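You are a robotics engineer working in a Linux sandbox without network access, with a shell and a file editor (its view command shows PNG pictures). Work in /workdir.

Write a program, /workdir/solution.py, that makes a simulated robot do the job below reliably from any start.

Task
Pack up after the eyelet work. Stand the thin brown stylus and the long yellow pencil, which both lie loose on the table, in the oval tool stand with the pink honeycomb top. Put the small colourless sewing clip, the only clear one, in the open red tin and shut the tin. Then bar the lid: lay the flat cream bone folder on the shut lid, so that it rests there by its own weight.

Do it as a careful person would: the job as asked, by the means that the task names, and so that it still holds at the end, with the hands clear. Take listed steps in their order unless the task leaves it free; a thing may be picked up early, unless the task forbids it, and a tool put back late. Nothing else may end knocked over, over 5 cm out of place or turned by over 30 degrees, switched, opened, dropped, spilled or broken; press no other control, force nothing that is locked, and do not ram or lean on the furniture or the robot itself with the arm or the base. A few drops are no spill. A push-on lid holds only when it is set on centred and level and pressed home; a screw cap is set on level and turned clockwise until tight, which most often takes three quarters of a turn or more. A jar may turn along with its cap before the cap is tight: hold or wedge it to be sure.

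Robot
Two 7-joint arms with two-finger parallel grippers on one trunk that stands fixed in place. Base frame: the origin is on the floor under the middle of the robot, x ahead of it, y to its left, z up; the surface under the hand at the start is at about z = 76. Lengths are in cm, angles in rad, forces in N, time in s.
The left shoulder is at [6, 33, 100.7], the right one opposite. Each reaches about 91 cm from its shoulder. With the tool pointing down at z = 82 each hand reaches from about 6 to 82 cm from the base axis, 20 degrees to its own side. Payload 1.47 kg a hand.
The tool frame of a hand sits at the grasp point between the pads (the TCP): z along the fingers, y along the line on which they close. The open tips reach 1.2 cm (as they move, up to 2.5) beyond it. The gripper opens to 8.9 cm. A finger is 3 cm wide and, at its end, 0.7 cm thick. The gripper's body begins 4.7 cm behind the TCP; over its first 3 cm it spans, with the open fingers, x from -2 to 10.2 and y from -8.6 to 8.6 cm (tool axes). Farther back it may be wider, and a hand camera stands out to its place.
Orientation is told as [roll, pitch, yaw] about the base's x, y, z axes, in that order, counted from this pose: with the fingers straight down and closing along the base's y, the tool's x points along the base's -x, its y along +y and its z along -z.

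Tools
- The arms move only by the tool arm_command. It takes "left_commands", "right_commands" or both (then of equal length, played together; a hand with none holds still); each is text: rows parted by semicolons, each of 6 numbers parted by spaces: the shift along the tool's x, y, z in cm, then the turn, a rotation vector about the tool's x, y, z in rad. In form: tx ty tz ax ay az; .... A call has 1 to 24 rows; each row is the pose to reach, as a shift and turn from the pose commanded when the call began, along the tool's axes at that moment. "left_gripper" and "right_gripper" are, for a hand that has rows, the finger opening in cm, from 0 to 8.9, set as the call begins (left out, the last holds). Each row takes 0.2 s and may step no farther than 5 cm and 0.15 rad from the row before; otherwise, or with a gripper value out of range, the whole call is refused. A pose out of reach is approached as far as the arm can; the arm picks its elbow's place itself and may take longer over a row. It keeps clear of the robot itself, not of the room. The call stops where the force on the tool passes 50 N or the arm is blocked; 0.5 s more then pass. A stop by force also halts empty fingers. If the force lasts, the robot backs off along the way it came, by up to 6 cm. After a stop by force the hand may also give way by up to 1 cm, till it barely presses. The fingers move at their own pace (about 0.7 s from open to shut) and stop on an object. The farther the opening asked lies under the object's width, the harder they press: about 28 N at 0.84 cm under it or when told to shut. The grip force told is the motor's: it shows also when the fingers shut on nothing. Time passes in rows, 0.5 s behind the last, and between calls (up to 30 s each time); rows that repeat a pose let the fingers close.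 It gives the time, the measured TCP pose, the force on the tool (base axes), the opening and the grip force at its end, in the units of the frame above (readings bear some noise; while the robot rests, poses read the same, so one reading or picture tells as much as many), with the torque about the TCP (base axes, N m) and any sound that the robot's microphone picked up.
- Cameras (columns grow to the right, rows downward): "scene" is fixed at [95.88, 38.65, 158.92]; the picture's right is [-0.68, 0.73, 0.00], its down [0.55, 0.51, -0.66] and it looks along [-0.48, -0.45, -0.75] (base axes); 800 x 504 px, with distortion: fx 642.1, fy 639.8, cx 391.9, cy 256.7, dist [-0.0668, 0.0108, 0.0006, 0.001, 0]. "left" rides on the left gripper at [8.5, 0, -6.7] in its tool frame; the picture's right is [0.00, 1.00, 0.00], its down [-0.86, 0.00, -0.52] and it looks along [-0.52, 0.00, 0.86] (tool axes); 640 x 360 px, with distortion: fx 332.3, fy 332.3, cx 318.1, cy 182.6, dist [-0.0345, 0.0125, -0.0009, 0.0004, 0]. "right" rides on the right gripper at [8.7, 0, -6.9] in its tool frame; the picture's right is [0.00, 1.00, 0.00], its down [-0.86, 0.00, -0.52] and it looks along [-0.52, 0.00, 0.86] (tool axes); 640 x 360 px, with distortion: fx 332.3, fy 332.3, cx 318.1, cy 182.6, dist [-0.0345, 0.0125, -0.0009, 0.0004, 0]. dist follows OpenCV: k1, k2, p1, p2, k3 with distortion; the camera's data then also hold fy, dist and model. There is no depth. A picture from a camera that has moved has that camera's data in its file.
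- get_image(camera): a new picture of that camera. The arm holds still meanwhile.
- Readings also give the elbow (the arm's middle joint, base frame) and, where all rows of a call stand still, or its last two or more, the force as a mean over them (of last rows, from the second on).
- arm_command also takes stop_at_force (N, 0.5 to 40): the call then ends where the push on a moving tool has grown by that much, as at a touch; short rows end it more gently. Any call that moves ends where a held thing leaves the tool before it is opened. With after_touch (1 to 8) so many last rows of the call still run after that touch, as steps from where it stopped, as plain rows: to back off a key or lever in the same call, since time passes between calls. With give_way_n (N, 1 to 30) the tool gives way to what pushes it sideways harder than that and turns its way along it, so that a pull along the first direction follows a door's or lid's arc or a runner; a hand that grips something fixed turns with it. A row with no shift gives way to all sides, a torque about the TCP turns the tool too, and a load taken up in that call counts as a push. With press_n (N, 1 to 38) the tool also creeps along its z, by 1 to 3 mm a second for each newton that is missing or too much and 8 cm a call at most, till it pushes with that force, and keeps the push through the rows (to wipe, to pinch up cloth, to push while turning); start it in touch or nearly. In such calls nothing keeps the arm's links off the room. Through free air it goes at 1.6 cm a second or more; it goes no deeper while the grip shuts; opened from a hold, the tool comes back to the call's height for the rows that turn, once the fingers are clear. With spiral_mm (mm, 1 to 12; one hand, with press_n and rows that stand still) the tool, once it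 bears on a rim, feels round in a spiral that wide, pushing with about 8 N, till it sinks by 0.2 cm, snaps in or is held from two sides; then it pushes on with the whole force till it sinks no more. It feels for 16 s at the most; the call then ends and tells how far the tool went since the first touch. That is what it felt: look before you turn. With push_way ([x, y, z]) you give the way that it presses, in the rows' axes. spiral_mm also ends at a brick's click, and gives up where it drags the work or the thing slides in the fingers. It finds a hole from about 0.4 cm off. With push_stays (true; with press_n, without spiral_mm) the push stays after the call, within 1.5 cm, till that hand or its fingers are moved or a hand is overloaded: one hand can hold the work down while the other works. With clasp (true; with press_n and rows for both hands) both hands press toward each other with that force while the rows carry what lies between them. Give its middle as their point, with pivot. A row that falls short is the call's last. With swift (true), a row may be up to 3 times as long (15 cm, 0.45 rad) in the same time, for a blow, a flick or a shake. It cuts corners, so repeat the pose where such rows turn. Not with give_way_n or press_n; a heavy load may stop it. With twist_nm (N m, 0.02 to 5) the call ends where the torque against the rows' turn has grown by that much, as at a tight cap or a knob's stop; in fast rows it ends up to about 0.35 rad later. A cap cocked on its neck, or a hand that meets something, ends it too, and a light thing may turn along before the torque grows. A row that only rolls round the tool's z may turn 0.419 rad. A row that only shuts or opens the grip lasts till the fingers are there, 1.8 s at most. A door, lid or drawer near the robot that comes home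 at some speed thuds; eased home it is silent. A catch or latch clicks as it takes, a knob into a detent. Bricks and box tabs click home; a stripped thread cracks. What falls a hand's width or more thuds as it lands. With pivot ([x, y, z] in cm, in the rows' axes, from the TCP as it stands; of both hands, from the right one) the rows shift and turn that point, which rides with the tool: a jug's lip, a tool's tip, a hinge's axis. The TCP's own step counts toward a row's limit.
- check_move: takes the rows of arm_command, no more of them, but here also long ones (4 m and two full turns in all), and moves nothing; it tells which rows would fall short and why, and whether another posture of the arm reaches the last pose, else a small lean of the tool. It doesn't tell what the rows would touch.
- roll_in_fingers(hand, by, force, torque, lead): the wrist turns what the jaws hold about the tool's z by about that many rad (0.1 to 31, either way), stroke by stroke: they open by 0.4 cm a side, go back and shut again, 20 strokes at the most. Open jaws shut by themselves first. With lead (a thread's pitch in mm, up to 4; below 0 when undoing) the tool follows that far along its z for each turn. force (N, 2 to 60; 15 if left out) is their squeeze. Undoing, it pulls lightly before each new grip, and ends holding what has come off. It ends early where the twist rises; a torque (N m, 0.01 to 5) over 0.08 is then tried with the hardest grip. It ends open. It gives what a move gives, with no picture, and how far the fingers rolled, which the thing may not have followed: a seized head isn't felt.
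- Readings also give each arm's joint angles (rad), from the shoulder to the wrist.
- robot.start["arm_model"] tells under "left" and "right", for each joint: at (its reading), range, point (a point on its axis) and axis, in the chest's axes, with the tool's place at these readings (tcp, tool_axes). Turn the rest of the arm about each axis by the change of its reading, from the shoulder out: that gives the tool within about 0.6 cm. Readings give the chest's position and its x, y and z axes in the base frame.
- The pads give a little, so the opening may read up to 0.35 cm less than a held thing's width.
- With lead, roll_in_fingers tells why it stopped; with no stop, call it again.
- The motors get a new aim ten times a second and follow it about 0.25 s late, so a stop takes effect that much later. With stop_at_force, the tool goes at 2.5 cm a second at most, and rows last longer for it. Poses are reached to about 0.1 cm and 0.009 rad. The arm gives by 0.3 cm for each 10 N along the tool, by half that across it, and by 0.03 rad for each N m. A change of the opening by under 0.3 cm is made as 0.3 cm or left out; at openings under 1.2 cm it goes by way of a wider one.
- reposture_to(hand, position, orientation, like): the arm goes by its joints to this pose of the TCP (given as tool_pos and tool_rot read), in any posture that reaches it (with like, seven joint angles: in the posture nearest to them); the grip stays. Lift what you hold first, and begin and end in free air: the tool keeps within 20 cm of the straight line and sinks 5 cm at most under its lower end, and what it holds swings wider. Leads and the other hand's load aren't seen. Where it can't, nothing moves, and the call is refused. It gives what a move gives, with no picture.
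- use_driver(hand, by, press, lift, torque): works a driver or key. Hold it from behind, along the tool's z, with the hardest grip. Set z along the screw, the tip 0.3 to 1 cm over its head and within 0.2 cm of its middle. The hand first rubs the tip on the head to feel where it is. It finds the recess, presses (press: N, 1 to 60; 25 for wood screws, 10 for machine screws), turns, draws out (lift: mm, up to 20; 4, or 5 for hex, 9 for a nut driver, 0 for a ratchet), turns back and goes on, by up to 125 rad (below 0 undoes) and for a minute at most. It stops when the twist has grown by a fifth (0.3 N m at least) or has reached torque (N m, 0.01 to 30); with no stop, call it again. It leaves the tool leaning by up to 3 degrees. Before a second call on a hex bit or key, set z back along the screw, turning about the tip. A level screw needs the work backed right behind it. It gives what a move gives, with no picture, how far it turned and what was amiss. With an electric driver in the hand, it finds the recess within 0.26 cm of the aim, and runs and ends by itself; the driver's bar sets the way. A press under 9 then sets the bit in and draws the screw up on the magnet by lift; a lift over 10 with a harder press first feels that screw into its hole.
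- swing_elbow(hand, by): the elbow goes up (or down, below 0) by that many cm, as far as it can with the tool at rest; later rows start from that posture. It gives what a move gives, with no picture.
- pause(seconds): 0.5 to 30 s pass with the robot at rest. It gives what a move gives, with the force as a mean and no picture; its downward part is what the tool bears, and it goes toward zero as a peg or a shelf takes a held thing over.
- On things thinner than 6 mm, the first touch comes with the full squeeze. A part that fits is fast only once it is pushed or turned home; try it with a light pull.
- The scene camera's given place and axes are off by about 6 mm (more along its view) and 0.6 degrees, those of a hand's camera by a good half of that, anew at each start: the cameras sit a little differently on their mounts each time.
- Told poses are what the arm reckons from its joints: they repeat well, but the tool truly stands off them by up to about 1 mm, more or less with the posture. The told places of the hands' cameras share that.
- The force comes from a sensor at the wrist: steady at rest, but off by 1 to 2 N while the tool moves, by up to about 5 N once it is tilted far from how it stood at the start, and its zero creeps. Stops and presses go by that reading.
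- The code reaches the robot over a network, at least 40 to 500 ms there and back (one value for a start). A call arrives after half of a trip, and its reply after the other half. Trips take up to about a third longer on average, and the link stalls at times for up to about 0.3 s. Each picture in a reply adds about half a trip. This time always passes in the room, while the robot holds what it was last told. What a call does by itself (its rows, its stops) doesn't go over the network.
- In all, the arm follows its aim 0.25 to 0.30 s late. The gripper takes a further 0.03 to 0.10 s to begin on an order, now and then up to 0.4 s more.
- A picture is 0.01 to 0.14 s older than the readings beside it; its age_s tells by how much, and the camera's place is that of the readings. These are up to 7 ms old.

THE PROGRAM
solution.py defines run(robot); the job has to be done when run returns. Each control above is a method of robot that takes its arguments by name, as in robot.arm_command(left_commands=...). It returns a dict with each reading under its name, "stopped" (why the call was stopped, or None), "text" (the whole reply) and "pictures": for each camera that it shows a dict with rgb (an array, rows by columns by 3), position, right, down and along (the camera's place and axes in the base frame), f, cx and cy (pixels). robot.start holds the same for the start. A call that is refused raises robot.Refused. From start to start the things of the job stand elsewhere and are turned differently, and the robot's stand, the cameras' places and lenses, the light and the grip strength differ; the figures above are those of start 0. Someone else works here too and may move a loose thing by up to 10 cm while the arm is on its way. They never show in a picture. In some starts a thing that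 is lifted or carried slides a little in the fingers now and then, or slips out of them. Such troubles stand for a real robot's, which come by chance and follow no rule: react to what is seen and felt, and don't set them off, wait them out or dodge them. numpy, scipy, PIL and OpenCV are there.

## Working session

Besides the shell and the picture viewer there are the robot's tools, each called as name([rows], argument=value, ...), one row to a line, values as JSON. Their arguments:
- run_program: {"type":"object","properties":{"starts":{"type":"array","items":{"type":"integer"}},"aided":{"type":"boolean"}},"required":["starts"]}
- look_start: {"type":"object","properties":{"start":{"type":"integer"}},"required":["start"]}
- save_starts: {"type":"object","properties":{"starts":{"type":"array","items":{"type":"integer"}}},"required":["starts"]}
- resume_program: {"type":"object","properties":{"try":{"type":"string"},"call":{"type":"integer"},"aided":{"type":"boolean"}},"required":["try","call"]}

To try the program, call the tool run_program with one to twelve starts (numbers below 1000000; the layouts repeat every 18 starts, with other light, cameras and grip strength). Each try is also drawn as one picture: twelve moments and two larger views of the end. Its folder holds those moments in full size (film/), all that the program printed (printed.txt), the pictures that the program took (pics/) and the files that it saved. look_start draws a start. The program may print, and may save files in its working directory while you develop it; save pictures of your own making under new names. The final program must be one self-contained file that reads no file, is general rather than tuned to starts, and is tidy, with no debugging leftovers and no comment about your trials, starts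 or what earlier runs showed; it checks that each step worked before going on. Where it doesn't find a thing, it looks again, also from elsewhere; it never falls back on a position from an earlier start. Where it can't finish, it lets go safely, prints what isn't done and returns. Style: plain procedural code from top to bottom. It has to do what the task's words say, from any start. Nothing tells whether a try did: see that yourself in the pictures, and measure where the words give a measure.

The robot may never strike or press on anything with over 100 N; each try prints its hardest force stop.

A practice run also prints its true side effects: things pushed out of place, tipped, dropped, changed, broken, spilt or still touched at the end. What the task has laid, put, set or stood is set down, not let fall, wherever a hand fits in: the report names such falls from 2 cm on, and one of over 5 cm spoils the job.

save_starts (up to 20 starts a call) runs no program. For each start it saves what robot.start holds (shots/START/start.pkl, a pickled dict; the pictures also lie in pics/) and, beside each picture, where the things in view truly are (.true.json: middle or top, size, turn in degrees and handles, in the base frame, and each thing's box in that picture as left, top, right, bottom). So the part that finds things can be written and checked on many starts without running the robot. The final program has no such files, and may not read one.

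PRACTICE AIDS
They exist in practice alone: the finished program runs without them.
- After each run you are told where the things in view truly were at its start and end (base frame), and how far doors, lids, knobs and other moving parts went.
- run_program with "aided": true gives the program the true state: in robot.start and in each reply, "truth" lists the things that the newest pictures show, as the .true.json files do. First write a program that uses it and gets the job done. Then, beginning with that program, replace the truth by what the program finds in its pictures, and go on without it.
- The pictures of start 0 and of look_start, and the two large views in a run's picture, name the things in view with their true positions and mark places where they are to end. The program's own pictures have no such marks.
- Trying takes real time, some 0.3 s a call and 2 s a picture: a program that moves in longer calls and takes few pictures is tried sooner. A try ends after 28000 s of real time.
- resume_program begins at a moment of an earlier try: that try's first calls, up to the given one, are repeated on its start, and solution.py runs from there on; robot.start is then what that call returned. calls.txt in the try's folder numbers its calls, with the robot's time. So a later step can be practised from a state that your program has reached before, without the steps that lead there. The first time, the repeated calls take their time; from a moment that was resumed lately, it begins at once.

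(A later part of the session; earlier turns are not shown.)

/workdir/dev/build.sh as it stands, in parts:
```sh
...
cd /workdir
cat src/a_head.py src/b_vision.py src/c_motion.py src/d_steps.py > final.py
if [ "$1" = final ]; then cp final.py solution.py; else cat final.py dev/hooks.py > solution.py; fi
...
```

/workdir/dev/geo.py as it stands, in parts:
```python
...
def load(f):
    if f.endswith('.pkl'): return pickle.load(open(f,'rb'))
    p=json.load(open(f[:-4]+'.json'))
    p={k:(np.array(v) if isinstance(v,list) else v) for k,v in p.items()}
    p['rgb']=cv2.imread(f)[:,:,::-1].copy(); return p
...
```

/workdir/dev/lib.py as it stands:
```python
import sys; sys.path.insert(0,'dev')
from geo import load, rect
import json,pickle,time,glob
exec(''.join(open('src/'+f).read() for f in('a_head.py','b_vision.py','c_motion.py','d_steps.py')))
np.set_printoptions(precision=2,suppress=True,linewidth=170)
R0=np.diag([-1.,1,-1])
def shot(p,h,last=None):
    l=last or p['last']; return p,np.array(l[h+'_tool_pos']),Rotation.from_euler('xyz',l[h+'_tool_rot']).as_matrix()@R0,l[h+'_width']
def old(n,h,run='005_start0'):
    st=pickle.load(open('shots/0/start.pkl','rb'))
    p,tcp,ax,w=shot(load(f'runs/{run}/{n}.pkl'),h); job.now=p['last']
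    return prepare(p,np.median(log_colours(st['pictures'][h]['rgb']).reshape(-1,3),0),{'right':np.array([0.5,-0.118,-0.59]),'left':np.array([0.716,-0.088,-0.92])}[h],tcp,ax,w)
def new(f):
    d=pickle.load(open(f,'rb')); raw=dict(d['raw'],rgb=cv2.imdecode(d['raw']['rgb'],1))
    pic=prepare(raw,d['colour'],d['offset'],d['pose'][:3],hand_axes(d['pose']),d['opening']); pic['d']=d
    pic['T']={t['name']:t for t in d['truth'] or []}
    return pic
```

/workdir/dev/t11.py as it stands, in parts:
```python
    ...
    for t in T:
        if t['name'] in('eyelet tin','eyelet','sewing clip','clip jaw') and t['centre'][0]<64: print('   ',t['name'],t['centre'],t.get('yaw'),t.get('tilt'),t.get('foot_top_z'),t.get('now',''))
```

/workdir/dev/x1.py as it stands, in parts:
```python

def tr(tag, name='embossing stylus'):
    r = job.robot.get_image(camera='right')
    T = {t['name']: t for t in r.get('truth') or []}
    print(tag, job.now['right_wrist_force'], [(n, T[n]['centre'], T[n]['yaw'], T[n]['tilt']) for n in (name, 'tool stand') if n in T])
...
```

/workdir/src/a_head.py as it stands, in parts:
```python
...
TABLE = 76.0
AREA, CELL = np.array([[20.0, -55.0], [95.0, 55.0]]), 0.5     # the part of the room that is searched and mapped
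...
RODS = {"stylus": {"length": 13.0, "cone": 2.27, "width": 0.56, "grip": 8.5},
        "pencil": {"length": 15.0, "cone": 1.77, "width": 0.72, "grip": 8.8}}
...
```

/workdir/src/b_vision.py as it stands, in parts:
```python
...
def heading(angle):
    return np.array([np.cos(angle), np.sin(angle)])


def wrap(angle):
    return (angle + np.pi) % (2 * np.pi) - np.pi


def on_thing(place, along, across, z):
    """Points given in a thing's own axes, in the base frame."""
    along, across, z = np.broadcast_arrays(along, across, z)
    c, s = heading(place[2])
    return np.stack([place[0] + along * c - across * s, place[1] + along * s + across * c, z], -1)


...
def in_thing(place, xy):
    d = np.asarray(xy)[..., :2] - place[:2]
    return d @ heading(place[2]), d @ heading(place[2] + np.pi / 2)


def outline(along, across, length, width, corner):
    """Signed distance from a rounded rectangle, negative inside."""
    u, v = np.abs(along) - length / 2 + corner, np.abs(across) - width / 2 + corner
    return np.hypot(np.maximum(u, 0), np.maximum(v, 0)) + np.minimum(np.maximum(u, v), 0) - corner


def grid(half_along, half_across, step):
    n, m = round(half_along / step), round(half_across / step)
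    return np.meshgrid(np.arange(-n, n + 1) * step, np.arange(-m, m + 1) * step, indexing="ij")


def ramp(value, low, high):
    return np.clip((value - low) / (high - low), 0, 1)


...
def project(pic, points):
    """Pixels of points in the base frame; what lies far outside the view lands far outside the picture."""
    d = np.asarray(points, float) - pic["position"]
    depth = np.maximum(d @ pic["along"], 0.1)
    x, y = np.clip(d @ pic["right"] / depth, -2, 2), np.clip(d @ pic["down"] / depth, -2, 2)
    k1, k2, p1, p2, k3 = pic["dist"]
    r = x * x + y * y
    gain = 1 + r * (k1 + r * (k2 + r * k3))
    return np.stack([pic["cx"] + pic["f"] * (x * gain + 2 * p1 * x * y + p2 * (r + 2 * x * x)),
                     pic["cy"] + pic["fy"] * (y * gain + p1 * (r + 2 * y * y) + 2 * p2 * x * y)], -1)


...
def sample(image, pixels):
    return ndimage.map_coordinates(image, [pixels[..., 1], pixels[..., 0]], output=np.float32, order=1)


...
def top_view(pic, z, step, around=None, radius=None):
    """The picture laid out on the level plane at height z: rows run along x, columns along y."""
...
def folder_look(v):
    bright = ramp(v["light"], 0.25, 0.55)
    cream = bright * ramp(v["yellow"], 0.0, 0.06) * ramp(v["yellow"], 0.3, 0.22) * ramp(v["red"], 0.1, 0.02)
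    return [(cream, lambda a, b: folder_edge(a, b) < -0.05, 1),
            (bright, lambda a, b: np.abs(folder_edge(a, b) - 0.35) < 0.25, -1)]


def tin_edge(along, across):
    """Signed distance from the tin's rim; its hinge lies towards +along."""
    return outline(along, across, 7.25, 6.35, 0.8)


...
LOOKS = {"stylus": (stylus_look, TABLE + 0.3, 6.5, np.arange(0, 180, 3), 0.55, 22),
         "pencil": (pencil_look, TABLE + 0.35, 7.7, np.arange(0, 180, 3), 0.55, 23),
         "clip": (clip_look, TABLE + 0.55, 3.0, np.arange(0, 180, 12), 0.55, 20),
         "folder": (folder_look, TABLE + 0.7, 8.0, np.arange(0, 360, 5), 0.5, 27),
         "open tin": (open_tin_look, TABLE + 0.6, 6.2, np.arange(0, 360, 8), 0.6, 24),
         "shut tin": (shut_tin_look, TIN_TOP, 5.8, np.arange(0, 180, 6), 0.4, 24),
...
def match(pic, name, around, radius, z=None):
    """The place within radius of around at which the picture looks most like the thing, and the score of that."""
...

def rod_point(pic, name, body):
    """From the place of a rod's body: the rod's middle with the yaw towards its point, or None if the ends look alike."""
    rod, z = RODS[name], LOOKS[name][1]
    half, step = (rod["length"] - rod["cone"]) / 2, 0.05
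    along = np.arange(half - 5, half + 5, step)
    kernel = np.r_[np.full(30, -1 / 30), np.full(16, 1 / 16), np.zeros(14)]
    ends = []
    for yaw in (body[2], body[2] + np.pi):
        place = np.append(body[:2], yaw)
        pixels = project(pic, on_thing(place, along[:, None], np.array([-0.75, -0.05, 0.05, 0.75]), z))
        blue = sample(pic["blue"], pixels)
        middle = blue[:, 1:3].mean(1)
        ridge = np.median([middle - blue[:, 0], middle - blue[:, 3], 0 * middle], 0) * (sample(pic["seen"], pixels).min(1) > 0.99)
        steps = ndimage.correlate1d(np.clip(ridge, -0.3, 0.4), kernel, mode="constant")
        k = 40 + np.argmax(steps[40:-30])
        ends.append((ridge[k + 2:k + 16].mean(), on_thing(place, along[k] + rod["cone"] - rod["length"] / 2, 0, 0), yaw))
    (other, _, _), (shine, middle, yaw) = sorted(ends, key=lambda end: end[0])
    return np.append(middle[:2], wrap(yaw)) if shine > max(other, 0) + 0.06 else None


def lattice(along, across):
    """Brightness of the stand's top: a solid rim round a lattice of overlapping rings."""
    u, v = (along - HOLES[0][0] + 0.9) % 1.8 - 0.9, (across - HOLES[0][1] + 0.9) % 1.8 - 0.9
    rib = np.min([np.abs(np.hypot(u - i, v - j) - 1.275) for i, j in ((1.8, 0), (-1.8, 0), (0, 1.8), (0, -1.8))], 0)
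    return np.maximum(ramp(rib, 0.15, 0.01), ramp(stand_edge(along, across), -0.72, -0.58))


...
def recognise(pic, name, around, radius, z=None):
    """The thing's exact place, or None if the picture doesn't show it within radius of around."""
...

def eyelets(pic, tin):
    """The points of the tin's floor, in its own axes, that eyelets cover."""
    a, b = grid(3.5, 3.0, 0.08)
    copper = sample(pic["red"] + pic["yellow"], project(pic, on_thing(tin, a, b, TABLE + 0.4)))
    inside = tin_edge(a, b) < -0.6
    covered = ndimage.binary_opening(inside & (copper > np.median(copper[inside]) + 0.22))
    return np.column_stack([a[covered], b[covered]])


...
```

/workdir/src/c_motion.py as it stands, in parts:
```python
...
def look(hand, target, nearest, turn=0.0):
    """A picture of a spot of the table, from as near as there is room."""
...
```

View /workdir/dev/m0.png

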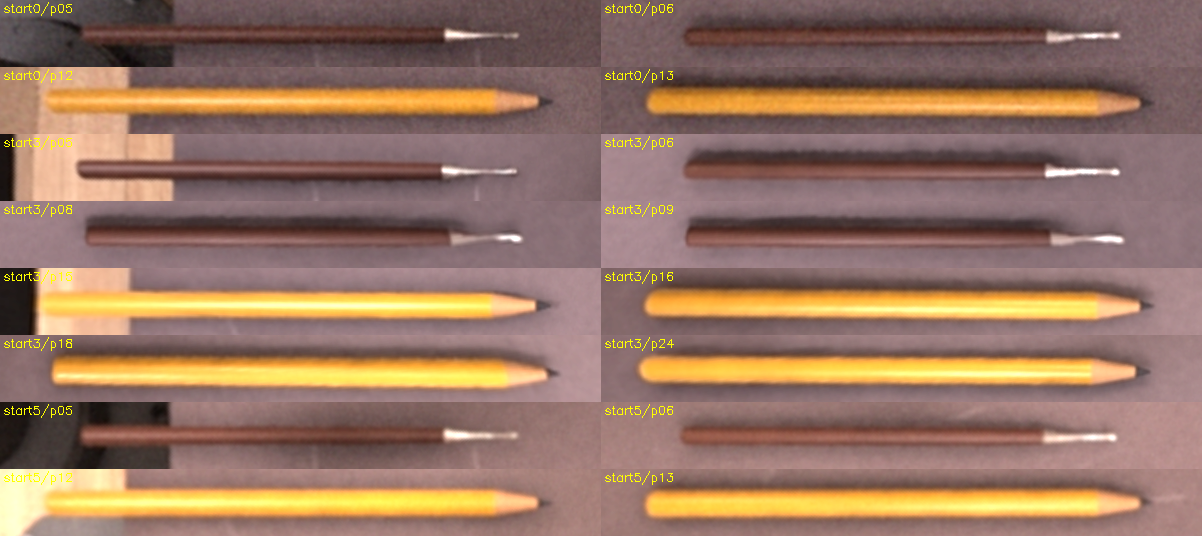

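```bash
cd /workdir && python - <<'E'
import re
s=open('src/b_vision.py').read()
i=s.index('def rod_point'); j=s.index('def lattice')
s=s[:i]+'''def rod_point(pic, name, body):
    """From the place of a rod's body: the rod's middle with the yaw towards its point, or None if the ends look alike."""
    length, cone = RODS[name]["length"], RODS[name]["cone"]
    along, across = np.meshgrid((length - cone) / 2 + np.linspace(0.45, cone - 0.1, 14), [-0.7, 0.7, -0.1, 0, 0.1])
    marks = []
    for side in (1, -1):
        pixels = project(pic, on_thing(body, side * along, across, LOOKS[name][1]))
        beside, middle = np.split(sample(pic["light"], pixels), [2])
        stands_out = np.maximum(middle.max(0) - beside.max(0), beside.min(0) - middle.min(0))
        marks.append(np.mean(np.clip(stands_out, 0, 0.4) * sample(pic["seen"], pixels).min(0)))
    yaw = body[2] + np.pi * (marks[1] > marks[0])
    return np.append(body[:2] + heading(yaw) * cone / 2, wrap(yaw)) if abs(marks[0] - marks[1]) > 0.08 else None


'''+s[j:]
open('src/b_vision.py','w').write(s)
E
sed -i 's/        marks.append(np.mean(np.clip(stands_out, 0, 0.4) \* sample(pic\["seen"\], pixels).min(0)))/&/' src/b_vision.py
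cat > dev/t12.py <<'E'
from lib import *
import inspect
src=open('src/b_vision.py').read(); i=src.index('def rod_point'); j=src.index('def lattice')
exec(src[i:j].replace('    yaw = body[2]','    print(np.array(marks),end=" ")\n    yaw = body[2]'))
TN={'stylus':'embossing stylus','pencil':'pencil'}
for f in sorted(glob.glob('runs/006*/p*look.pkl')):
    pic=new(f)
    for name in TN:
        t=pic['T'].get(TN[name])
        if not t or t['tilt']<80: continue
        c=np.array(t['centre']); px=project(pic,c)
        if np.abs(px-[320,180]).max()>130: continue
        body,sc=match(pic,name,c,3)
        r=rod_point(pic,name,body)
        yaw=np.radians(t['yaw']+90)
        print(f[5:26],name,round(sc,2),'dist %.0f'%np.linalg.norm(pic['position']-c),'pt',None if r is None else (np.array(in_thing(np.r_[c[:2],yaw],r)),round(wrap(r[2]-yaw),2)))
E
python dev/t12.py; grep -h "fit_rim\|match ('shut tin\|match ('folder\|match ('clip\|match ('open" runs/006*/printed.txt | sed 's/array//' | awk '{$1=$1};1' | sort | cut -c1-90
```

```text
[0.29 0.01] 006_start0/p02_survey pencil 0.91 dist 40 pt (array([0.3 , 0.22]), np.float64(0.0))
[0.36 0.  ] 006_start0/p05_stand_ stylus 0.97 dist 22 pt (array([-0.06,  0.04]), np.float64(-0.0))
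[0.4  0.02] 006_start0/p06_stand_ stylus 0.96 dist 23 pt (array([0.03, 0.03]), np.float64(-0.01))
[0.37 0.02] 006_start0/p12_stand_ pencil 0.95 dist 23 pt (array([0.14, 0.01]), np.float64(0.0))
[0.37 0.01] 006_start0/p13_stand_ pencil 0.98 dist 23 pt (array([0.1 , 0.01]), np.float64(0.0))
[0.36 0.02] 006_start3/p02_survey stylus 0.56 dist 43 pt (array([-0.2 ,  0.06]), np.float64(0.01))
[0.32 0.03] 006_start3/p02_survey pencil 0.84 dist 47 pt (array([0.07, 0.12]), np.float64(0.0))
[0.33 0.02] 006_start3/p05_stand_ stylus 0.8 dist 21 pt (array([0.04, 0.1 ]), np.float64(0.0))
[0.4  0.01] 006_start3/p06_stand_ stylus 0.97 dist 21 pt (array([0.03, 0.02]), np.float64(-0.0))
[0.37 0.01] 006_start3/p07_stand_ stylus 0.97 dist 35 pt (array([0.06, 0.02]), np.float64(-0.0))
[0.   0.01] 006_start3/p07_stand_ pencil 0.41 dist 47 pt None
[0.28 0.02] 006_start3/p08_stand_ stylus 0.95 dist 22 pt (array([ 0.2 , -0.02]), np.float64(0.01))
[0.33 0.01] 006_start3/p09_stand_ stylus 0.94 dist 21 pt (array([ 0.16, -0.02]), np.float64(0.01))
[0.33 0.02] 006_start3/p12_rod_st pencil 0.81 dist 44 pt (array([-0.25,  0.04]), np.float64(0.0))
[0.39 0.02] 006_start3/p15_stand_ pencil 0.91 dist 22 pt (array([-0.09,  0.11]), np.float64(0.01))
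[0.38 0.02] 006_start3/p16_stand_ pencil 0.97 dist 22 pt (array([0.08, 0.04]), np.float64(0.01))
[0.34 0.02] 006_start3/p17_stand_ pencil 0.97 dist 36 pt (array([0.14, 0.03]), np.float64(0.01))
[0.35 0.02] 006_start3/p18_stand_ pencil 0.98 dist 23 pt (array([0.34, 0.06]), np.float64(0.01))
[0.34 0.01] 006_start3/p23_stand_ pencil 0.96 dist 36 pt (array([-0.07,  0.06]), np.float64(0.0))
[0.38 0.01] 006_start3/p24_stand_ pencil 0.97 dist 22 pt (array([-0.07,  0.05]), np.float64(0.0))
[0.28 0.02] 006_start5/p01_survey stylus 0.84 dist 40 pt (array([-0.06,  0.19]), np.float64(-0.0))
[0.29 0.01] 006_start5/p02_survey pencil 0.97 dist 38 pt (array([0.09, 0.07]), np.float64(-0.0))
[0.35 0.01] 006_start5/p05_stand_ stylus 0.96 dist 22 pt (array([-0.09,  0.01]), np.float64(0.0))
[0.39 0.  ] 006_start5/p06_stand_ stylus 0.96 dist 22 pt (array([-0.07, -0.01]), np.float64(-0.0))
[0.32 0.  ] 006_start5/p12_stand_ pencil 0.96 dist 23 pt (array([0.12, 0.04]), np.float64(-0.0))
[0.35 0.01] 006_start5/p13_stand_ pencil 0.98 dist 23 pt (array([ 0.08, -0.  ]), np.float64(-0.0))
fit_rim (([39.82, 3.23, 5.24]), 0.04)
fit_rim (([44.83, -0.03, 1.56]), 0.37)
fit_rim (([44.84, -0.11, 1.58]), 0.55)
fit_rim (([44.91, -0.01, 1.56]), 0.37)
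fit_rim (([45.34, -0.33, 1.56]), 0.2)
fit_rim (([50.76, 14.94, 3.08]), 0.0)
fit_rim (([54.87, 9.96, 1.57]), 0.4)
fit_rim (([54.88, 9.75, 1.57]), 0.47)
fit_rim (([54.88, 9.93, 1.57]), 0.38)
fit_rim (([54.89, 20.05, 1.57]), 0.4)
fit_rim (([54.89, 20.06, 1.57]), 0.4)
fit_rim (([54.89, 20.07, 1.57]), 0.4)
fit_rim (([54.89, 20.08, 1.58]), 0.4)
fit_rim (([54.89, 20.1 , 1.57]), 0.4)
fit_rim (([54.9 , 20.11, 1.57]), 0.4)
fit_rim (([54.91, 20.1 , 1.57]), 0.41)
fit_rim (([54.91, 20.11, 1.57]), 0.4)
fit_rim (([54.91, 20.14, 1.57]), 0.4)
fit_rim (([54.91, 20.15, 1.57]), 0.4)
fit_rim (([54.92, 20.07, 1.57]), 0.39)
fit_rim (([54.92, 20.08, 1.58]), 0.4)
fit_rim (([54.92, 9.91, 1.57]), 0.38)
match ('clip', ([ 61.95, -19.92, 0. ]), 0.38)
match ('clip', ([ 70.65, -19.59, 3.07]), 0.63)
match ('clip', ([36.42, -1.5 , 3.09]), 0.39)
match ('clip', ([45.95, 11.93, 1.61]), 0.93)
match ('clip', ([45.97, 12.02, 1.61]), 0.97)
match ('clip', ([55.97, 21.93, 1.57]), 0.97)
match ('clip', ([55.97, 21.96, 1.59]), 0.96)
match ('clip', ([55.97, 32.17, 1.61]), 0.95)
match ('clip', ([56. , 32.37, 1.57]), 0.85)
match ('clip', ([57.85, -1.21, 1.77]), 0.14)
match ('clip', ([60.51, 15.34, 2.6 ]), 0.97)
match ('clip', ([60.52, 15.36, 2.59]), 0.98)
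match ('clip', ([70.13, 10.17, 0.17]), 0.19)
match ('clip', ([74.55, 9.1 , 1.59]), 0.41)
match ('clip', ([80.48, 0.39, 3.07]), 0.55)
match ('clip', ([80.55, 0.46, 3.07]), 0.64)
match ('clip', ([80.57, 0.24, 3.05]), 0.62)
match ('clip', ([80.57, 0.52, 3.09]), 0.57)
match ('clip', ([80.62, 0.57, 3.09]), 0.61)
match ('clip', ([80.99, 0.48, 3.06]), 0.59)
match ('clip', ([81.05, -9.63, 3.02]), 0.6)
match ('folder', ([ 31.79, -16.88, 1.6 ]), 0.27)
match ('folder', ([ 31.86, -16.69, 1.6 ]), 0.38)
match ('folder', ([ 65.55, -26.19, 3.28]), 0.48)
match ('folder', ([ 65.55, -26.25, 0.13]), 0.44)
match ('folder', ([ 68.54, -26.1 , 0.11]), 0.8)
match ('folder', ([ 68.57, -26.05, 0.11]), 0.79)
match ('folder', ([ 78.44, -16. , 3.25]), 0.81)
match ('folder', ([ 78.52, -16.14, 3.25]), 0.82)
match ('folder', ([ 79.14, -25.83, -0.05]), 0.2)
match ('folder', ([22.56, 20. , 1.57]), 0.42)
match ('folder', ([22.85, 24.93, 1.55]), 0.47)
match ('folder', ([23.18, 21.65, 1.56]), 0.54)
match ('folder', ([23.43, 23.21, 1.57]), 0.52)
match ('folder', ([25.29, 26.18, 1.57]), 0.51)
match ('folder', ([25.47, 19.35, 1.59]), 0.44)
match ('folder', ([26.66, 33.6 , 1.54]), 0.5)
match ('folder', ([36.5 , 25.65, 1.56]), 0.28)
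match ('folder', ([45.17, -0.08, 3.95]), 0.7)
match ('folder', ([54.9 , 10.11, 2.35]), 0.94)
match ('folder', ([55.66, 6.85, 2.66]), 0.04)
match ('folder', ([59.42, 22.88, 5.25]), 0.27)
match ('folder', ([65.53, 7.09, 3.7 ]), 0.97)
match ('folder', ([65.54, 7.14, 3.7 ]), 0.97)
match ('folder', ([78.65, -6.07, 0.11]), 0.5)
match ('open tin', ([ 26.75, -13.24, 4.66]), 0.37)
match ('open tin', ([ 60.74, -15.43, 1.58]), 0.38)
match ('open tin', ([ 89.21, -28.01, 0.16]), 0.36)
match ('open tin', ([38.62, 4.69, 4.99]), 0.61)
match ('open tin', ([44.73, -0.29, 1.59]), 1.19)
match ('open tin', ([44.73, -2.02, 1.29]), 0.71)
match ('open tin', ([44.74, 0.23, 1.57]), 1.21)
match ('open tin', ([44.86, 0.01, 1.57]), 1.26)
match ('open tin', ([44.87, -0.11, 1.57]), 1.22)
match ('open tin', ([44.92, -0.56, 1.57]), 0.32)
match ('open tin', ([44.95, -0.05, 1.56]), 1.23)
match ('open tin', ([51.44, 14.51, 3.11]), 0.6)
match ('open tin', ([54.89, 9.85, 1.56]), 1.25)
match ('open tin', ([54.9 , 10.02, 1.57]), 1.23)
match ('open tin', ([54.9 , 20.13, 1.57]), 1.17)
match ('open tin', ([54.9 , 9.99, 1.57]), 1.26)
match ('open tin', ([54.91, 20.11, 1.57]), 1.16)
match ('open tin', ([54.91, 20.12, 1.57]), 1.2)
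match ('open tin', ([54.91, 20.13, 1.57]), 1.2)
match ('open tin', ([54.91, 20.15, 1.57]), 1.2)
match ('open tin', ([54.92, 20.16, 1.57]), 1.19)
match ('open tin', ([54.92, 20.17, 1.58]), 1.2)
match ('open tin', ([54.92, 9.48, 1.56]), 0.32)
match ('open tin', ([54.93, 20.16, 1.57]), 1.21)
match ('open tin', ([54.93, 20.17, 1.58]), 1.22)
match ('open tin', ([54.93, 20.2 , 1.57]), 1.23)
match ('open tin', ([54.93, 20.21, 1.57]), 1.25)
match ('open tin', ([54.94, 20.13, 1.57]), 1.2)
match ('open tin', ([54.94, 9.89, 1.57]), 1.08)
match ('open tin', ([54.94, 9.97, 1.56]), 1.25)
match ('open tin', ([55.04, 20.23, 1.58]), 1.24)
match ('open tin', ([55.25, 10.14, 1.58]), 0.9)
match ('open tin', ([65.43, 1.34, 3.13]), 0.36)
match ('shut tin', ([44.99, -0.06, 1.58]), 0.87)
match ('shut tin', ([45.04, 0.07, 1.59]), 0.62)
match ('shut tin', ([45.2 , -0.18, 1.59]), 0.68)
match ('shut tin', ([54.77, 10.06, 1.54]), 0.72)
match ('shut tin', ([54.85, 10.14, 1.55]), 0.48)
match ('shut tin', ([54.91, 10.19, 1.57]), 0.87)
match ('shut tin', ([54.98, 9.95, 1.56]), 0.89)
```

```bash
cd /workdir && grep -A2 "PIC.*lay_folder" runs/006_start3/printed.txt | grep -v move | cut -c1-150; cat > dev/t13.py <<'E'
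from lib import *
import sys
rows=[]
for f in sys.argv[1:]:
    pic=new(glob.glob(f)[0]); t=pic['T']['bone folder']; c=np.array(t['centre'])
    v=top_view(pic,76.7,0.06,c,10)
    P=project(pic,np.stack([*np.meshgrid(np.arange(c[0]-10,c[0]+10,.06),np.arange(c[1]-10,c[1]+10,.06),indexing='ij'),np.full(v['light'].shape,76.7)],-1)).astype(np.float32)
    im=cv2.remap(pic['rgb'],P[...,0],P[...,1],cv2.INTER_CUBIC)[:,:,::-1].copy()
    L=folder_look(v)
    g=lambda x:cv2.cvtColor((np.clip(x,0,1)*255).astype(np.uint8),cv2.COLOR_GRAY2BGR)
    rows.append(np.vstack([im[:,80:-80],g(L[0][0])[:,80:-80],g(L[1][0])[:,80:-80]]))
    a=np.arange(-6,6.1,2); px=project(pic,on_thing(np.r_[c[:2],np.radians(t['yaw'])],a,0,76.7))
    print(f,pic['d']['hand'],*[(k,sample(pic[k],px)) for k in('light','red','yellow')],sep='\n   ')
cv2.imwrite('dev/m0.png',np.hstack(rows))
E
python dev/t13.py 'runs/006_start3/p37*' 'runs/006_start3/p38*' 'runs/006_start3/p45*' 'runs/006_start3/p03*' 'runs/006_start5/p03*' 'runs/006_start0/p24*'
```

```text
  PIC p37_lay_folder-find-look offset [ 0.36  0.09 -0.63] real 716
     match ('folder', array([23.43, 23.21,  1.57]), 0.52)
     recognise ('folder', array([23.43, 23.21,  1.57]), ([68.6, -26.1, 76.5], -174.0, 0))
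--
  PIC p38_lay_folder-find-look offset [ 0.36  0.09 -0.63] real 722
     match ('folder', array([22.56, 20.  ,  1.57]), 0.42)
     recognise ('folder', None, ([68.6, -26.1, 76.5], -174.0, 0))
--
  PIC p39_lay_folder-find-guesses-look offset [ 0.36  0.09 -0.63] real 726
     match ('folder', array([23.18, 21.65,  1.56]), 0.54)
  PIC p40_lay_folder-find-guesses-look offset [ 0.36  0.09 -0.63] real 731
     match ('folder', array([26.66, 33.6 ,  1.54]), 0.5)
  PIC p41_lay_folder-find-look offset [ 0.36  0.09 -0.63] real 738
     match ('folder', array([22.85, 24.93,  1.55]), 0.47)
     recognise ('folder', None, ([68.6, -26.1, 76.5], -174.0, 0))
--
  PIC p42_lay_folder-find-guesses-look offset [ 0.36  0.09 -0.63] real 746
     match ('folder', array([59.42, 22.88,  5.25]), 0.27)
--
  PIC p43_lay_folder-find-guesses-look offset [-0.15 -0.22  0.23] real 760
     match ('folder', array([ 65.55, -26.25,   0.13]), 0.44)
--
  PIC p44_lay_folder-find-look offset [-0.15 -0.22  0.23] real 772
     match ('folder', array([ 68.57, -26.05,   0.11]), 0.79)
     recognise ('folder', array([ 68.57, -26.05,   0.11]), ([68.6, -26.1, 76.5], -174.0, 0))
--
  PIC p45_lay_folder-find-look offset [-0.15 -0.22  0.23] real 787
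     match ('folder', array([ 68.54, -26.1 ,   0.11]), 0.8)
     recognise ('folder', array([ 68.54, -26.1 ,   0.11]), ([68.6, -26.1, 76.5], -174.0, 0))
--
  PIC p46_lay_folder-follow offset [-0.15 -0.22  0.23] real 847
     match ('shut tin', array([45.04,  0.07,  1.59]), 0.62)
     recognise ('shut tin', array([45.04,  0.07,  1.59]), ([45.1, 0.0, 76.5], -90.0, 0))
runs/006_start3/p37*
   left
   ('light', array([0., 0., 0., 0., 0., 0., 0.], dtype=float32))
   ('red', array([0., 0., 0., 0., 0., 0., 0.], dtype=float32))
   ('yellow', array([0., 0., 0., 0., 0., 0., 0.], dtype=float32))
runs/006_start3/p38*
   left
   ('light', array([0., 0., 0., 0., 0., 0., 0.], dtype=float32))
   ('red', array([0., 0., 0., 0., 0., 0., 0.], dtype=float32))
   ('yellow', array([0., 0., 0., 0., 0., 0., 0.], dtype=float32))
runs/006_start3/p45*
   right
   ('light', array([0.85, 0.87, 0.9 , 0.93, 0.95, 0.96, 0.93], dtype=float32))
   ('red', array([-0.05, -0.06, -0.06, -0.07, -0.07, -0.08, -0.07], dtype=float32))
   ('yellow', array([0.12, 0.12, 0.12, 0.12, 0.12, 0.12, 0.1 ], dtype=float32))
runs/006_start3/p03*
   right
   ('light', array([ 1.07,  1.11,  0.71, -1.  , -0.95, -0.96, -0.95], dtype=float32))
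   ('red', array([-0.11, -0.15, -0.11, -0.08, -0.07, -0.06, -0.03], dtype=float32))
   ('yellow', array([0.12, 0.11, 0.11, 0.01, 0.02, 0.01, 0.01], dtype=float32))
runs/006_start5/p03*
   right
   ('light', array([1.03, 1.06, 1.08, 1.08, 1.07, 1.07, 1.07], dtype=float32))
   ('red', array([-0.21, -0.23, -0.25, -0.25, -0.25, -0.25, -0.25], dtype=float32))
   ('yellow', array([0.07, 0.06, 0.05, 0.03, 0.02, 0.01, 0.01], dtype=float32))
runs/006_start0/p24*
   right
   ('light', array([0.89, 0.93, 1.01, 1.06, 1.08, 1.08, 1.04], dtype=float32))
   ('red', array([-0.06, -0.07, -0.08, -0.1 , -0.11, -0.11, -0.09], dtype=float32))
   ('yellow', array([0.12, 0.11, 0.09, 0.09, 0.08, 0.09, 0.08], dtype=float32))
```

View /workdir/dev/m0.png

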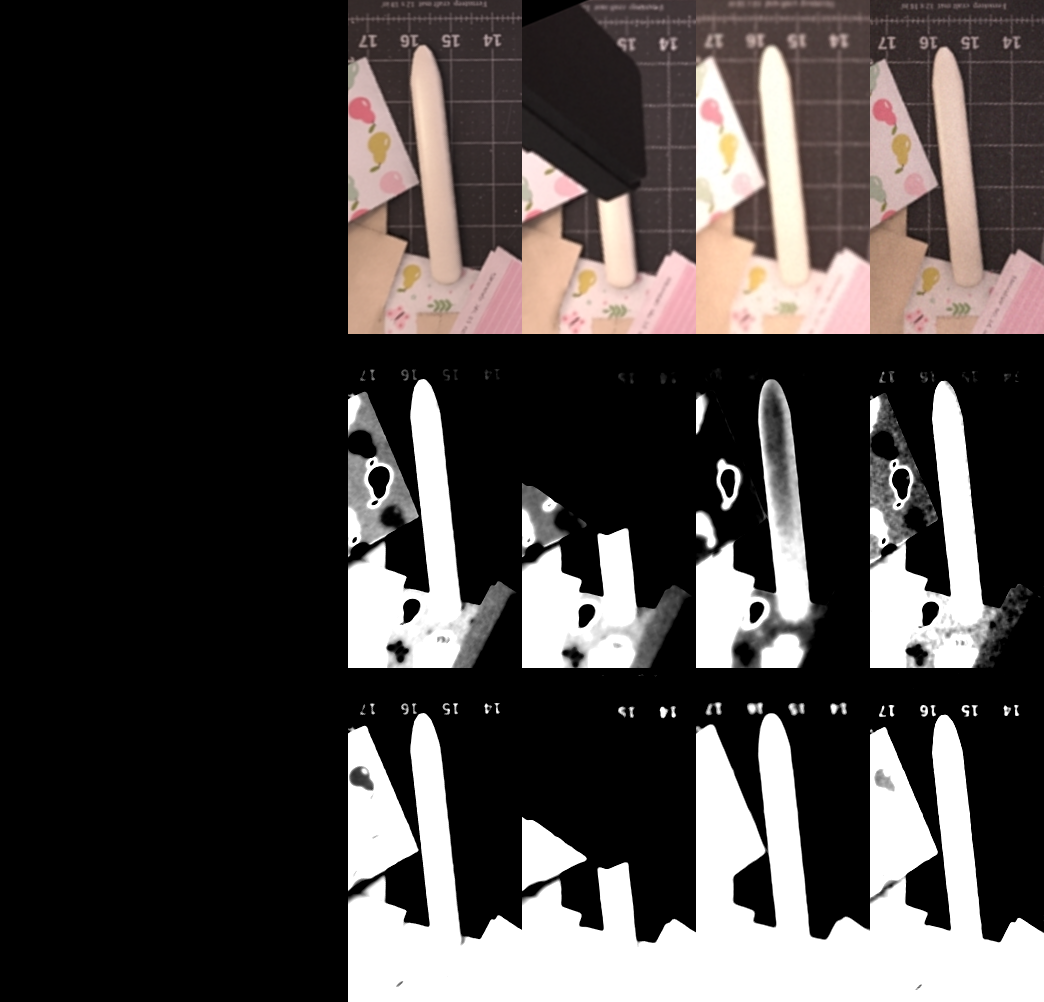

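```bash
cd /workdir && python - <<'E'
s=open('src/b_vision.py').read()
i=s.index('def eyelets')
s=s[:i]+'''def tin_floor(pic, tin):
    """The tin and its surroundings laid out in its own axes: these axes, the brightness, and what eyelets cover."""
    a, b = grid(6.0, 5.6, 0.08)
    pixels = project(pic, on_thing(tin, a, b, TABLE + 0.45))
    copper, inside = sample(pic["red"] + pic["yellow"], pixels), tin_edge(a, b) < -0.4
    eyelets = ndimage.binary_opening(inside & (copper > np.median(copper[inside]) + 0.22), iterations=2)
    return a, b, sample(pic["light"], pixels), ndimage.binary_fill_holes(ndimage.binary_closing(eyelets, iterations=2))


def clip_shapes():
    """For each of a dozen yaws, the signed distance from the outline of a clip that lies so."""
    points = np.stack(grid(2.0, 2.0, 0.08), -1)
    return [(yaw, outline(*in_thing(np.array([0, 0, yaw]), points), 2.7, 1.0, 0.1)) for yaw in np.arange(0, np.pi, np.pi / 24)]


def free_spot(pic, tin):
    """The place in the tin's own axes at which the clip has the most room between the eyelets and the walls."""
    a, b, _, eyelets = tin_floor(pic, tin)
    room = ndimage.distance_transform_edt(~eyelets & (tin_edge(a, b) < -0.15), 0.08)
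    best = []
    for yaw, shape in clip_shapes():
        least = cv2.erode(room, np.uint8(shape < 0), borderValue=0)
        k = np.argmax(cv2.GaussianBlur(least, (0, 0), 2))
        best.append((least.flat[k], a.flat[k], b.flat[k], yaw))
    return np.array(max(best)[1:])


def clip_at_tin(pic, tin):
    """The place in the tin's own axes at which the clip's outline shows, and whether it lies free on the floor; or None."""
    a, b, light, eyelets = tin_floor(pic, tin)
    plain = (np.abs(tin_edge(a, b) + 0.1) > 0.35) & (a < 3.3) & ~ndimage.binary_dilation(eyelets, iterations=3)
    edges = np.float32(ramp(ndimage.gaussian_gradient_magnitude(light, 1), 0.015, 0.04) * plain)
    best = []
    for yaw, shape in clip_shapes():
        line, round_it = np.abs(shape) < 0.09, np.abs(shape - 0.45) < 0.15
        score = cv2.filter2D(edges, -1, np.float32(line / line.sum() - round_it / round_it.sum())) * (tin_edge(a, b) < 0.8)
        best.append((score.max(), a.flat[score.argmax()], b.flat[score.argmax()], yaw))
    score, *spot = max(best)
    covered = outline(*in_thing(np.array(spot), np.stack([a, b], -1)), 2.7, 1.0, 0.1) < -0.2
    print(round(score, 2), end=' ')
    return (np.array(spot), not np.any(covered & (eyelets | (tin_edge(a, b) > -0.1)))) if score > 0.4 else None
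'''
open('src/b_vision.py','w').write(s)
E
cat > dev/t14.py <<'E'
from lib import *
import sys
ims=[]
for f in sys.argv[1:]:
    pic=new(f); t=pic['T'].get('eyelet tin')
    if not t or pic['T'].get('tin lid',{}).get('now',0)<100: continue
    c=np.array(t['centre'])
    if np.abs(project(pic,c)-[320,180]).max()>40 or np.linalg.norm(pic['position']-c)>30: continue
    tin=recognise(pic,'open tin',c,3)
    if tin is None: print(f,'no tin'); continue
    r=clip_at_tin(pic,tin)
    cl=[u for u in pic['d']['truth'] if u['name']=='sewing clip' and np.hypot(*(np.array(u['centre'])-c)[:2])<6]
    print(f[5:30],r,[(np.array(in_thing(tin,u['centre'])),u['tilt']) for u in cl],free_spot(pic,tin))
    a,b,light,ey=tin_floor(pic,tin)
    g=lambda x:cv2.cvtColor((np.clip(x,0,1)*255).astype(np.uint8),cv2.COLOR_GRAY2BGR)
    e=ramp(ndimage.gaussian_gradient_magnitude(light, 1), 0.015, 0.04)
    plain = (np.abs(tin_edge(a, b) + 0.1) > 0.35) & (a < 3.3) & ~ndimage.binary_dilation(ey, iterations=3)
    P=project(pic,on_thing(tin,a,b,76.45)).astype(np.float32)
    im=cv2.remap(pic['rgb'],P[...,0],P[...,1],cv2.INTER_CUBIC)[:,:,::-1].copy(); cv2.putText(im,f[5:22],(1,10),0,0.35,(0,255,255),1)
    ge=g(e*plain); ge[ey]=(0,100,255)
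    ims.append(np.hstack([im,ge]))
ims=ims[:28]
while len(ims)%4: ims.append(ims[0]*0)
cv2.imwrite('dev/m0.png',np.vstack([np.hstack(ims[i:i+4]) for i in range(0,len(ims),4)]))
E
python dev/t14.py runs/006_start[03]/p*look.pkl runs/006_start5/p[12]*look.pkl
```

```text
0.58 006_start0/p18_put_clip-f (array([-1.52,  2.96,  0.  ]), False) [] [-1.12 -2.08  0.  ]
0.98 006_start0/p21_clip_in_ti (array([-1.28, -2.08,  0.  ]), True) [(array([-1.23, -2.13]), 0)] [-1.12 -2.08  0.  ]
0.98 006_start0/p22_shut_tin-f (array([-1.2 , -2.08,  0.  ]), True) [(array([-1.26, -2.13]), 0)] [-1.12 -2.08  0.  ]
0.54 006_start3/p29_put_clip-f (array([-1.6 ,  2.96,  0.  ]), False) [] [-1.2  -2.08  0.  ]
0.59 006_start3/p34_clip_in_ti (array([-2.72, -1.36,  2.88]), False) [(array([-2.58, -1.41]), 24)] [-1.6   1.2   1.96]
0.67 006_start3/p35_shut_tin-f (array([-2.72, -1.36,  2.88]), False) [(array([-2.49, -1.46]), 24)] [-1.12 -2.08  0.  ]
0.59 006_start5/p18_put_clip-f (array([-1.52,  2.96,  0.  ]), False) [] [-1.76  1.2   2.23]
0.58 006_start5/p20_clip_in_ti (array([1.68, 2.96, 0.  ]), False) [] [-1.12 -2.08  0.  ]
0.6 006_start5/p21_put_clip-f (array([-1.52,  2.96,  0.  ]), False) [] [-1.12 -2.08  0.  ]
0.59 006_start5/p22_put_clip-f (array([-1.6 ,  2.96,  0.  ]), False) [] [-1.6   1.44  0.65]
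0.82 006_start5/p24_clip_in_ti (array([-1.92,  1.28,  1.31]), True) [(array([-1.98,  1.2 ]), 167)] [-1.76  0.96  1.05]
0.81 006_start5/p25_put_clip-f (array([-1.92,  1.28,  1.31]), True) [(array([-1.96,  1.19]), 167)] [-1.92  0.96  1.18]
```

View /workdir/dev/m0.png

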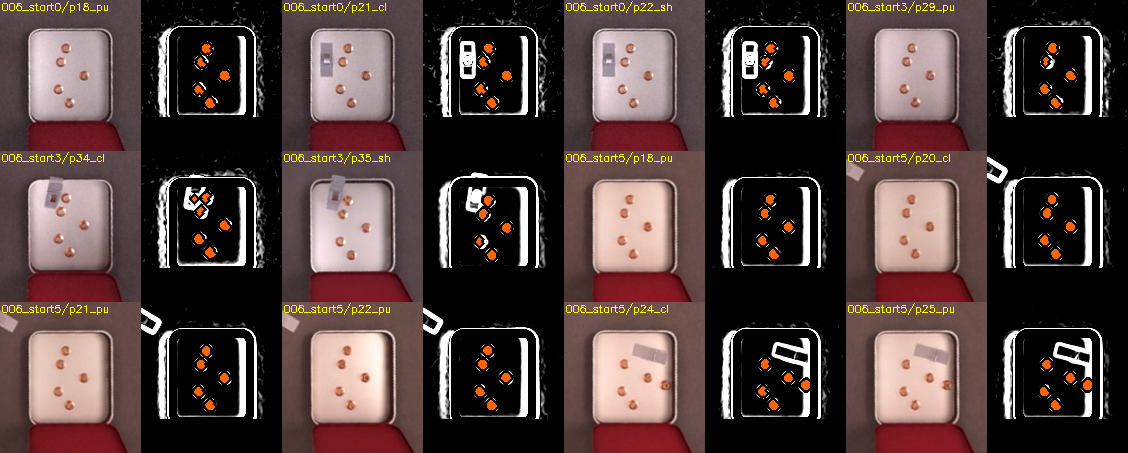

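```bash
cd /workdir && sed -i 's/(np.abs(tin_edge(a, b) + 0.1) > 0.35)/(np.abs(tin_edge(a, b) - 0.05) > 0.6)/; s/1), 0.015, 0.04)/1), 0.03, 0.06)/' src/b_vision.py dev/t14.py && python dev/t14.py runs/006_start[03]/p*look.pkl runs/006_start5/p[12]*look.pkl
```

```text
0.31 006_start0/p18_put_clip-f None [] [-1.12 -2.08  0.  ]
0.84 006_start0/p21_clip_in_ti (array([-1.28, -2.  ,  0.  ]), True) [(array([-1.23, -2.13]), 0)] [-1.12 -2.08  0.  ]
0.87 006_start0/p22_shut_tin-f (array([-1.2, -2. ,  0. ]), True) [(array([-1.26, -2.13]), 0)] [-1.12 -2.08  0.  ]
0.37 006_start3/p29_put_clip-f None [] [-1.2  -2.08  0.  ]
0.45 006_start3/p34_clip_in_ti (array([-2.8 , -1.28,  2.75]), False) [(array([-2.58, -1.41]), 24)] [-1.6   1.2   1.96]
0.42 006_start3/p35_shut_tin-f (array([-2.64, -1.44,  3.01]), False) [(array([-2.49, -1.46]), 24)] [-1.12 -2.08  0.  ]
0.38 006_start5/p18_put_clip-f None [] [-1.76  1.2   2.23]
0.38 006_start5/p20_clip_in_ti None [] [-1.12 -2.08  0.  ]
0.39 006_start5/p21_put_clip-f None [] [-1.12 -2.08  0.  ]
0.4 006_start5/p22_put_clip-f (array([1.6, 2. , 0. ]), True) [] [-1.6   1.44  0.65]
0.78 006_start5/p24_clip_in_ti (array([-1.92,  1.2 ,  1.31]), True) [(array([-1.98,  1.2 ]), 167)] [-1.76  0.96  1.05]
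0.78 006_start5/p25_put_clip-f (array([-1.92,  1.2 ,  1.31]), True) [(array([-1.96,  1.19]), 167)] [-1.92  0.96  1.18]
```

View /workdir/dev/m0.png

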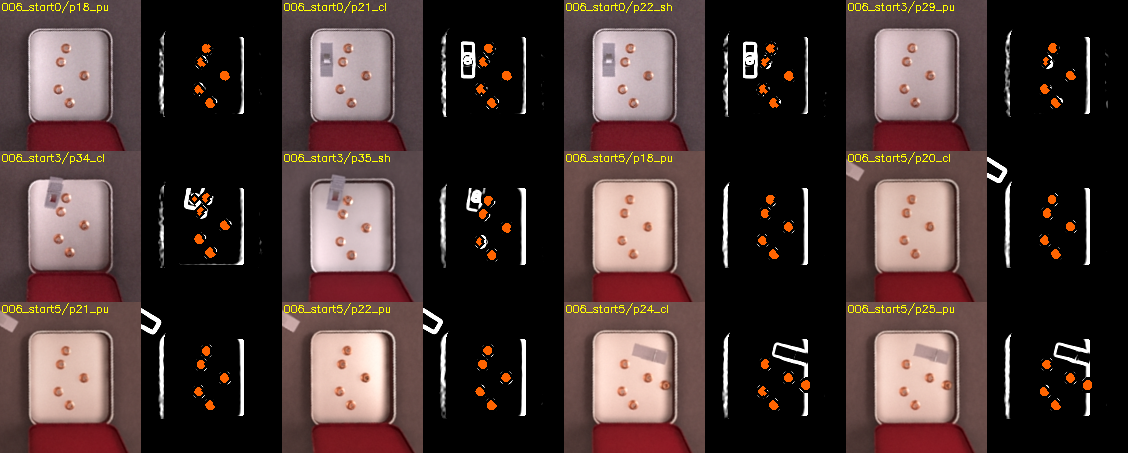

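```bash
cd /workdir && python - <<'E'
s=open('src/b_vision.py').read()
old=s[s.index('    plain = (np.abs(tin_edge(a, b) - 0.05)'):s.index('    best = []\n    for yaw, shape in clip_shapes():\n        line')]
new='''    edges = np.float32(ramp(ndimage.gaussian_gradient_magnitude(light, 1), 0.02, 0.05))
    walls = np.maximum(ndimage.grey_opening(edges, (45, 1)), ndimage.grey_opening(edges, (1, 45)))
    edges = (edges - walls) * ((np.abs(tin_edge(a, b)) > 0.55) & (a < 3.3) & ~ndimage.binary_dilation(eyelets, iterations=3))
'''
s=s.replace(old,new)
open('src/b_vision.py','w').write(s)
E
python dev/t14.py runs/006_start[03]/p*look.pkl runs/006_start5/p[123]*look.pkl; cat > dev/t15.py <<'E'
from lib import *
ims=[]
for r in ('006_start0','006_start3','006_start5'):
  for k in ('p04','p19'):
    d=pickle.load(open(glob.glob(f'runs/{r}/{k}*')[0],'rb')); b=d['bare']
    print(r,k,AREA[0][0]+CELL*np.argmax(b.sum(1)>20),AREA[0][0]+CELL*np.argmax(b.sum(1)>0))
    ims.append(cv2.resize(b[::-1,::-1].astype(np.uint8)*200+30,None,fx=2,fy=2,interpolation=0))
cv2.imwrite('dev/m1.png',np.vstack([np.hstack(ims[0::2]),np.hstack(ims[1::2])]))
E
python dev/t15.py
```

```text
0.17 006_start0/p18_put_clip-f None [] [-1.12 -2.08  0.  ]
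0.9 006_start0/p21_clip_in_ti (array([-1.28, -2.  ,  0.  ]), True) [(array([-1.23, -2.13]), 0)] [-1.12 -2.08  0.  ]
0.94 006_start0/p22_shut_tin-f (array([-1.2, -2. ,  0. ]), True) [(array([-1.26, -2.13]), 0)] [-1.12 -2.08  0.  ]
0.17 006_start3/p29_put_clip-f None [] [-1.2  -2.08  0.  ]
0.46 006_start3/p34_clip_in_ti (array([-2.72, -1.28,  2.75]), False) [(array([-2.58, -1.41]), 24)] [-1.6   1.2   1.96]
0.49 006_start3/p35_shut_tin-f (array([-2.64, -1.36,  2.88]), False) [(array([-2.49, -1.46]), 24)] [-1.12 -2.08  0.  ]
0.09 006_start5/p18_put_clip-f None [] [-1.76  1.2   2.23]
0.16 006_start5/p20_clip_in_ti None [] [-1.12 -2.08  0.  ]
0.16 006_start5/p21_put_clip-f None [] [-1.12 -2.08  0.  ]
0.19 006_start5/p22_put_clip-f None [] [-1.6   1.44  0.65]
0.8 006_start5/p24_clip_in_ti (array([-1.92,  1.2 ,  1.31]), True) [(array([-1.98,  1.2 ]), 167)] [-1.76  0.96  1.05]
0.79 006_start5/p25_put_clip-f (array([-1.92,  1.2 ,  1.31]), True) [(array([-1.96,  1.19]), 167)] [-1.92  0.96  1.18]
0.78 006_start5/p30_clip_in_ti (array([-1.92,  1.12,  1.31]), True) [(array([-2.01,  1.2 ]), 167)] [-1.76  0.96  1.05]
0.79 006_start5/p31_put_clip-f (array([-1.92,  1.2 ,  1.31]), True) [(array([-1.98,  1.23]), 167)] [-1.76  0.96  1.05]
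0.79 006_start5/p33_clip_in_ti (array([-1.92,  1.2 ,  1.31]), True) [(array([-1.97,  1.21]), 167)] [-1.92  0.96  1.18]
0.8 006_start5/p34_put_clip-f (array([-1.92,  1.2 ,  1.31]), True) [(array([-2.01,  1.2 ]), 167)] [-1.76  0.96  1.05]
0.79 006_start5/p36_clip_in_ti (array([-1.92,  1.2 ,  1.31]), True) [(array([-1.95,  1.18]), 167)] [-1.92  0.96  1.18]
0.8 006_start5/p37_put_clip-f (array([-1.92,  1.2 ,  1.31]), True) [(array([-1.95,  1.21]), 167)] [-1.76  0.96  1.05]
0.79 006_start5/p39_clip_in_ti (array([-1.92,  1.2 ,  1.31]), True) [(array([-2.01,  1.23]), 167)] [-1.92  0.96  1.18]
006_start0 p04 36.5 32.5
006_start0 p19 36.5 32.5
006_start3 p04 27.5 22.0
006_start3 p19 27.0 22.0
006_start5 p04 37.0 32.0
006_start5 p19 37.0 32.0
```

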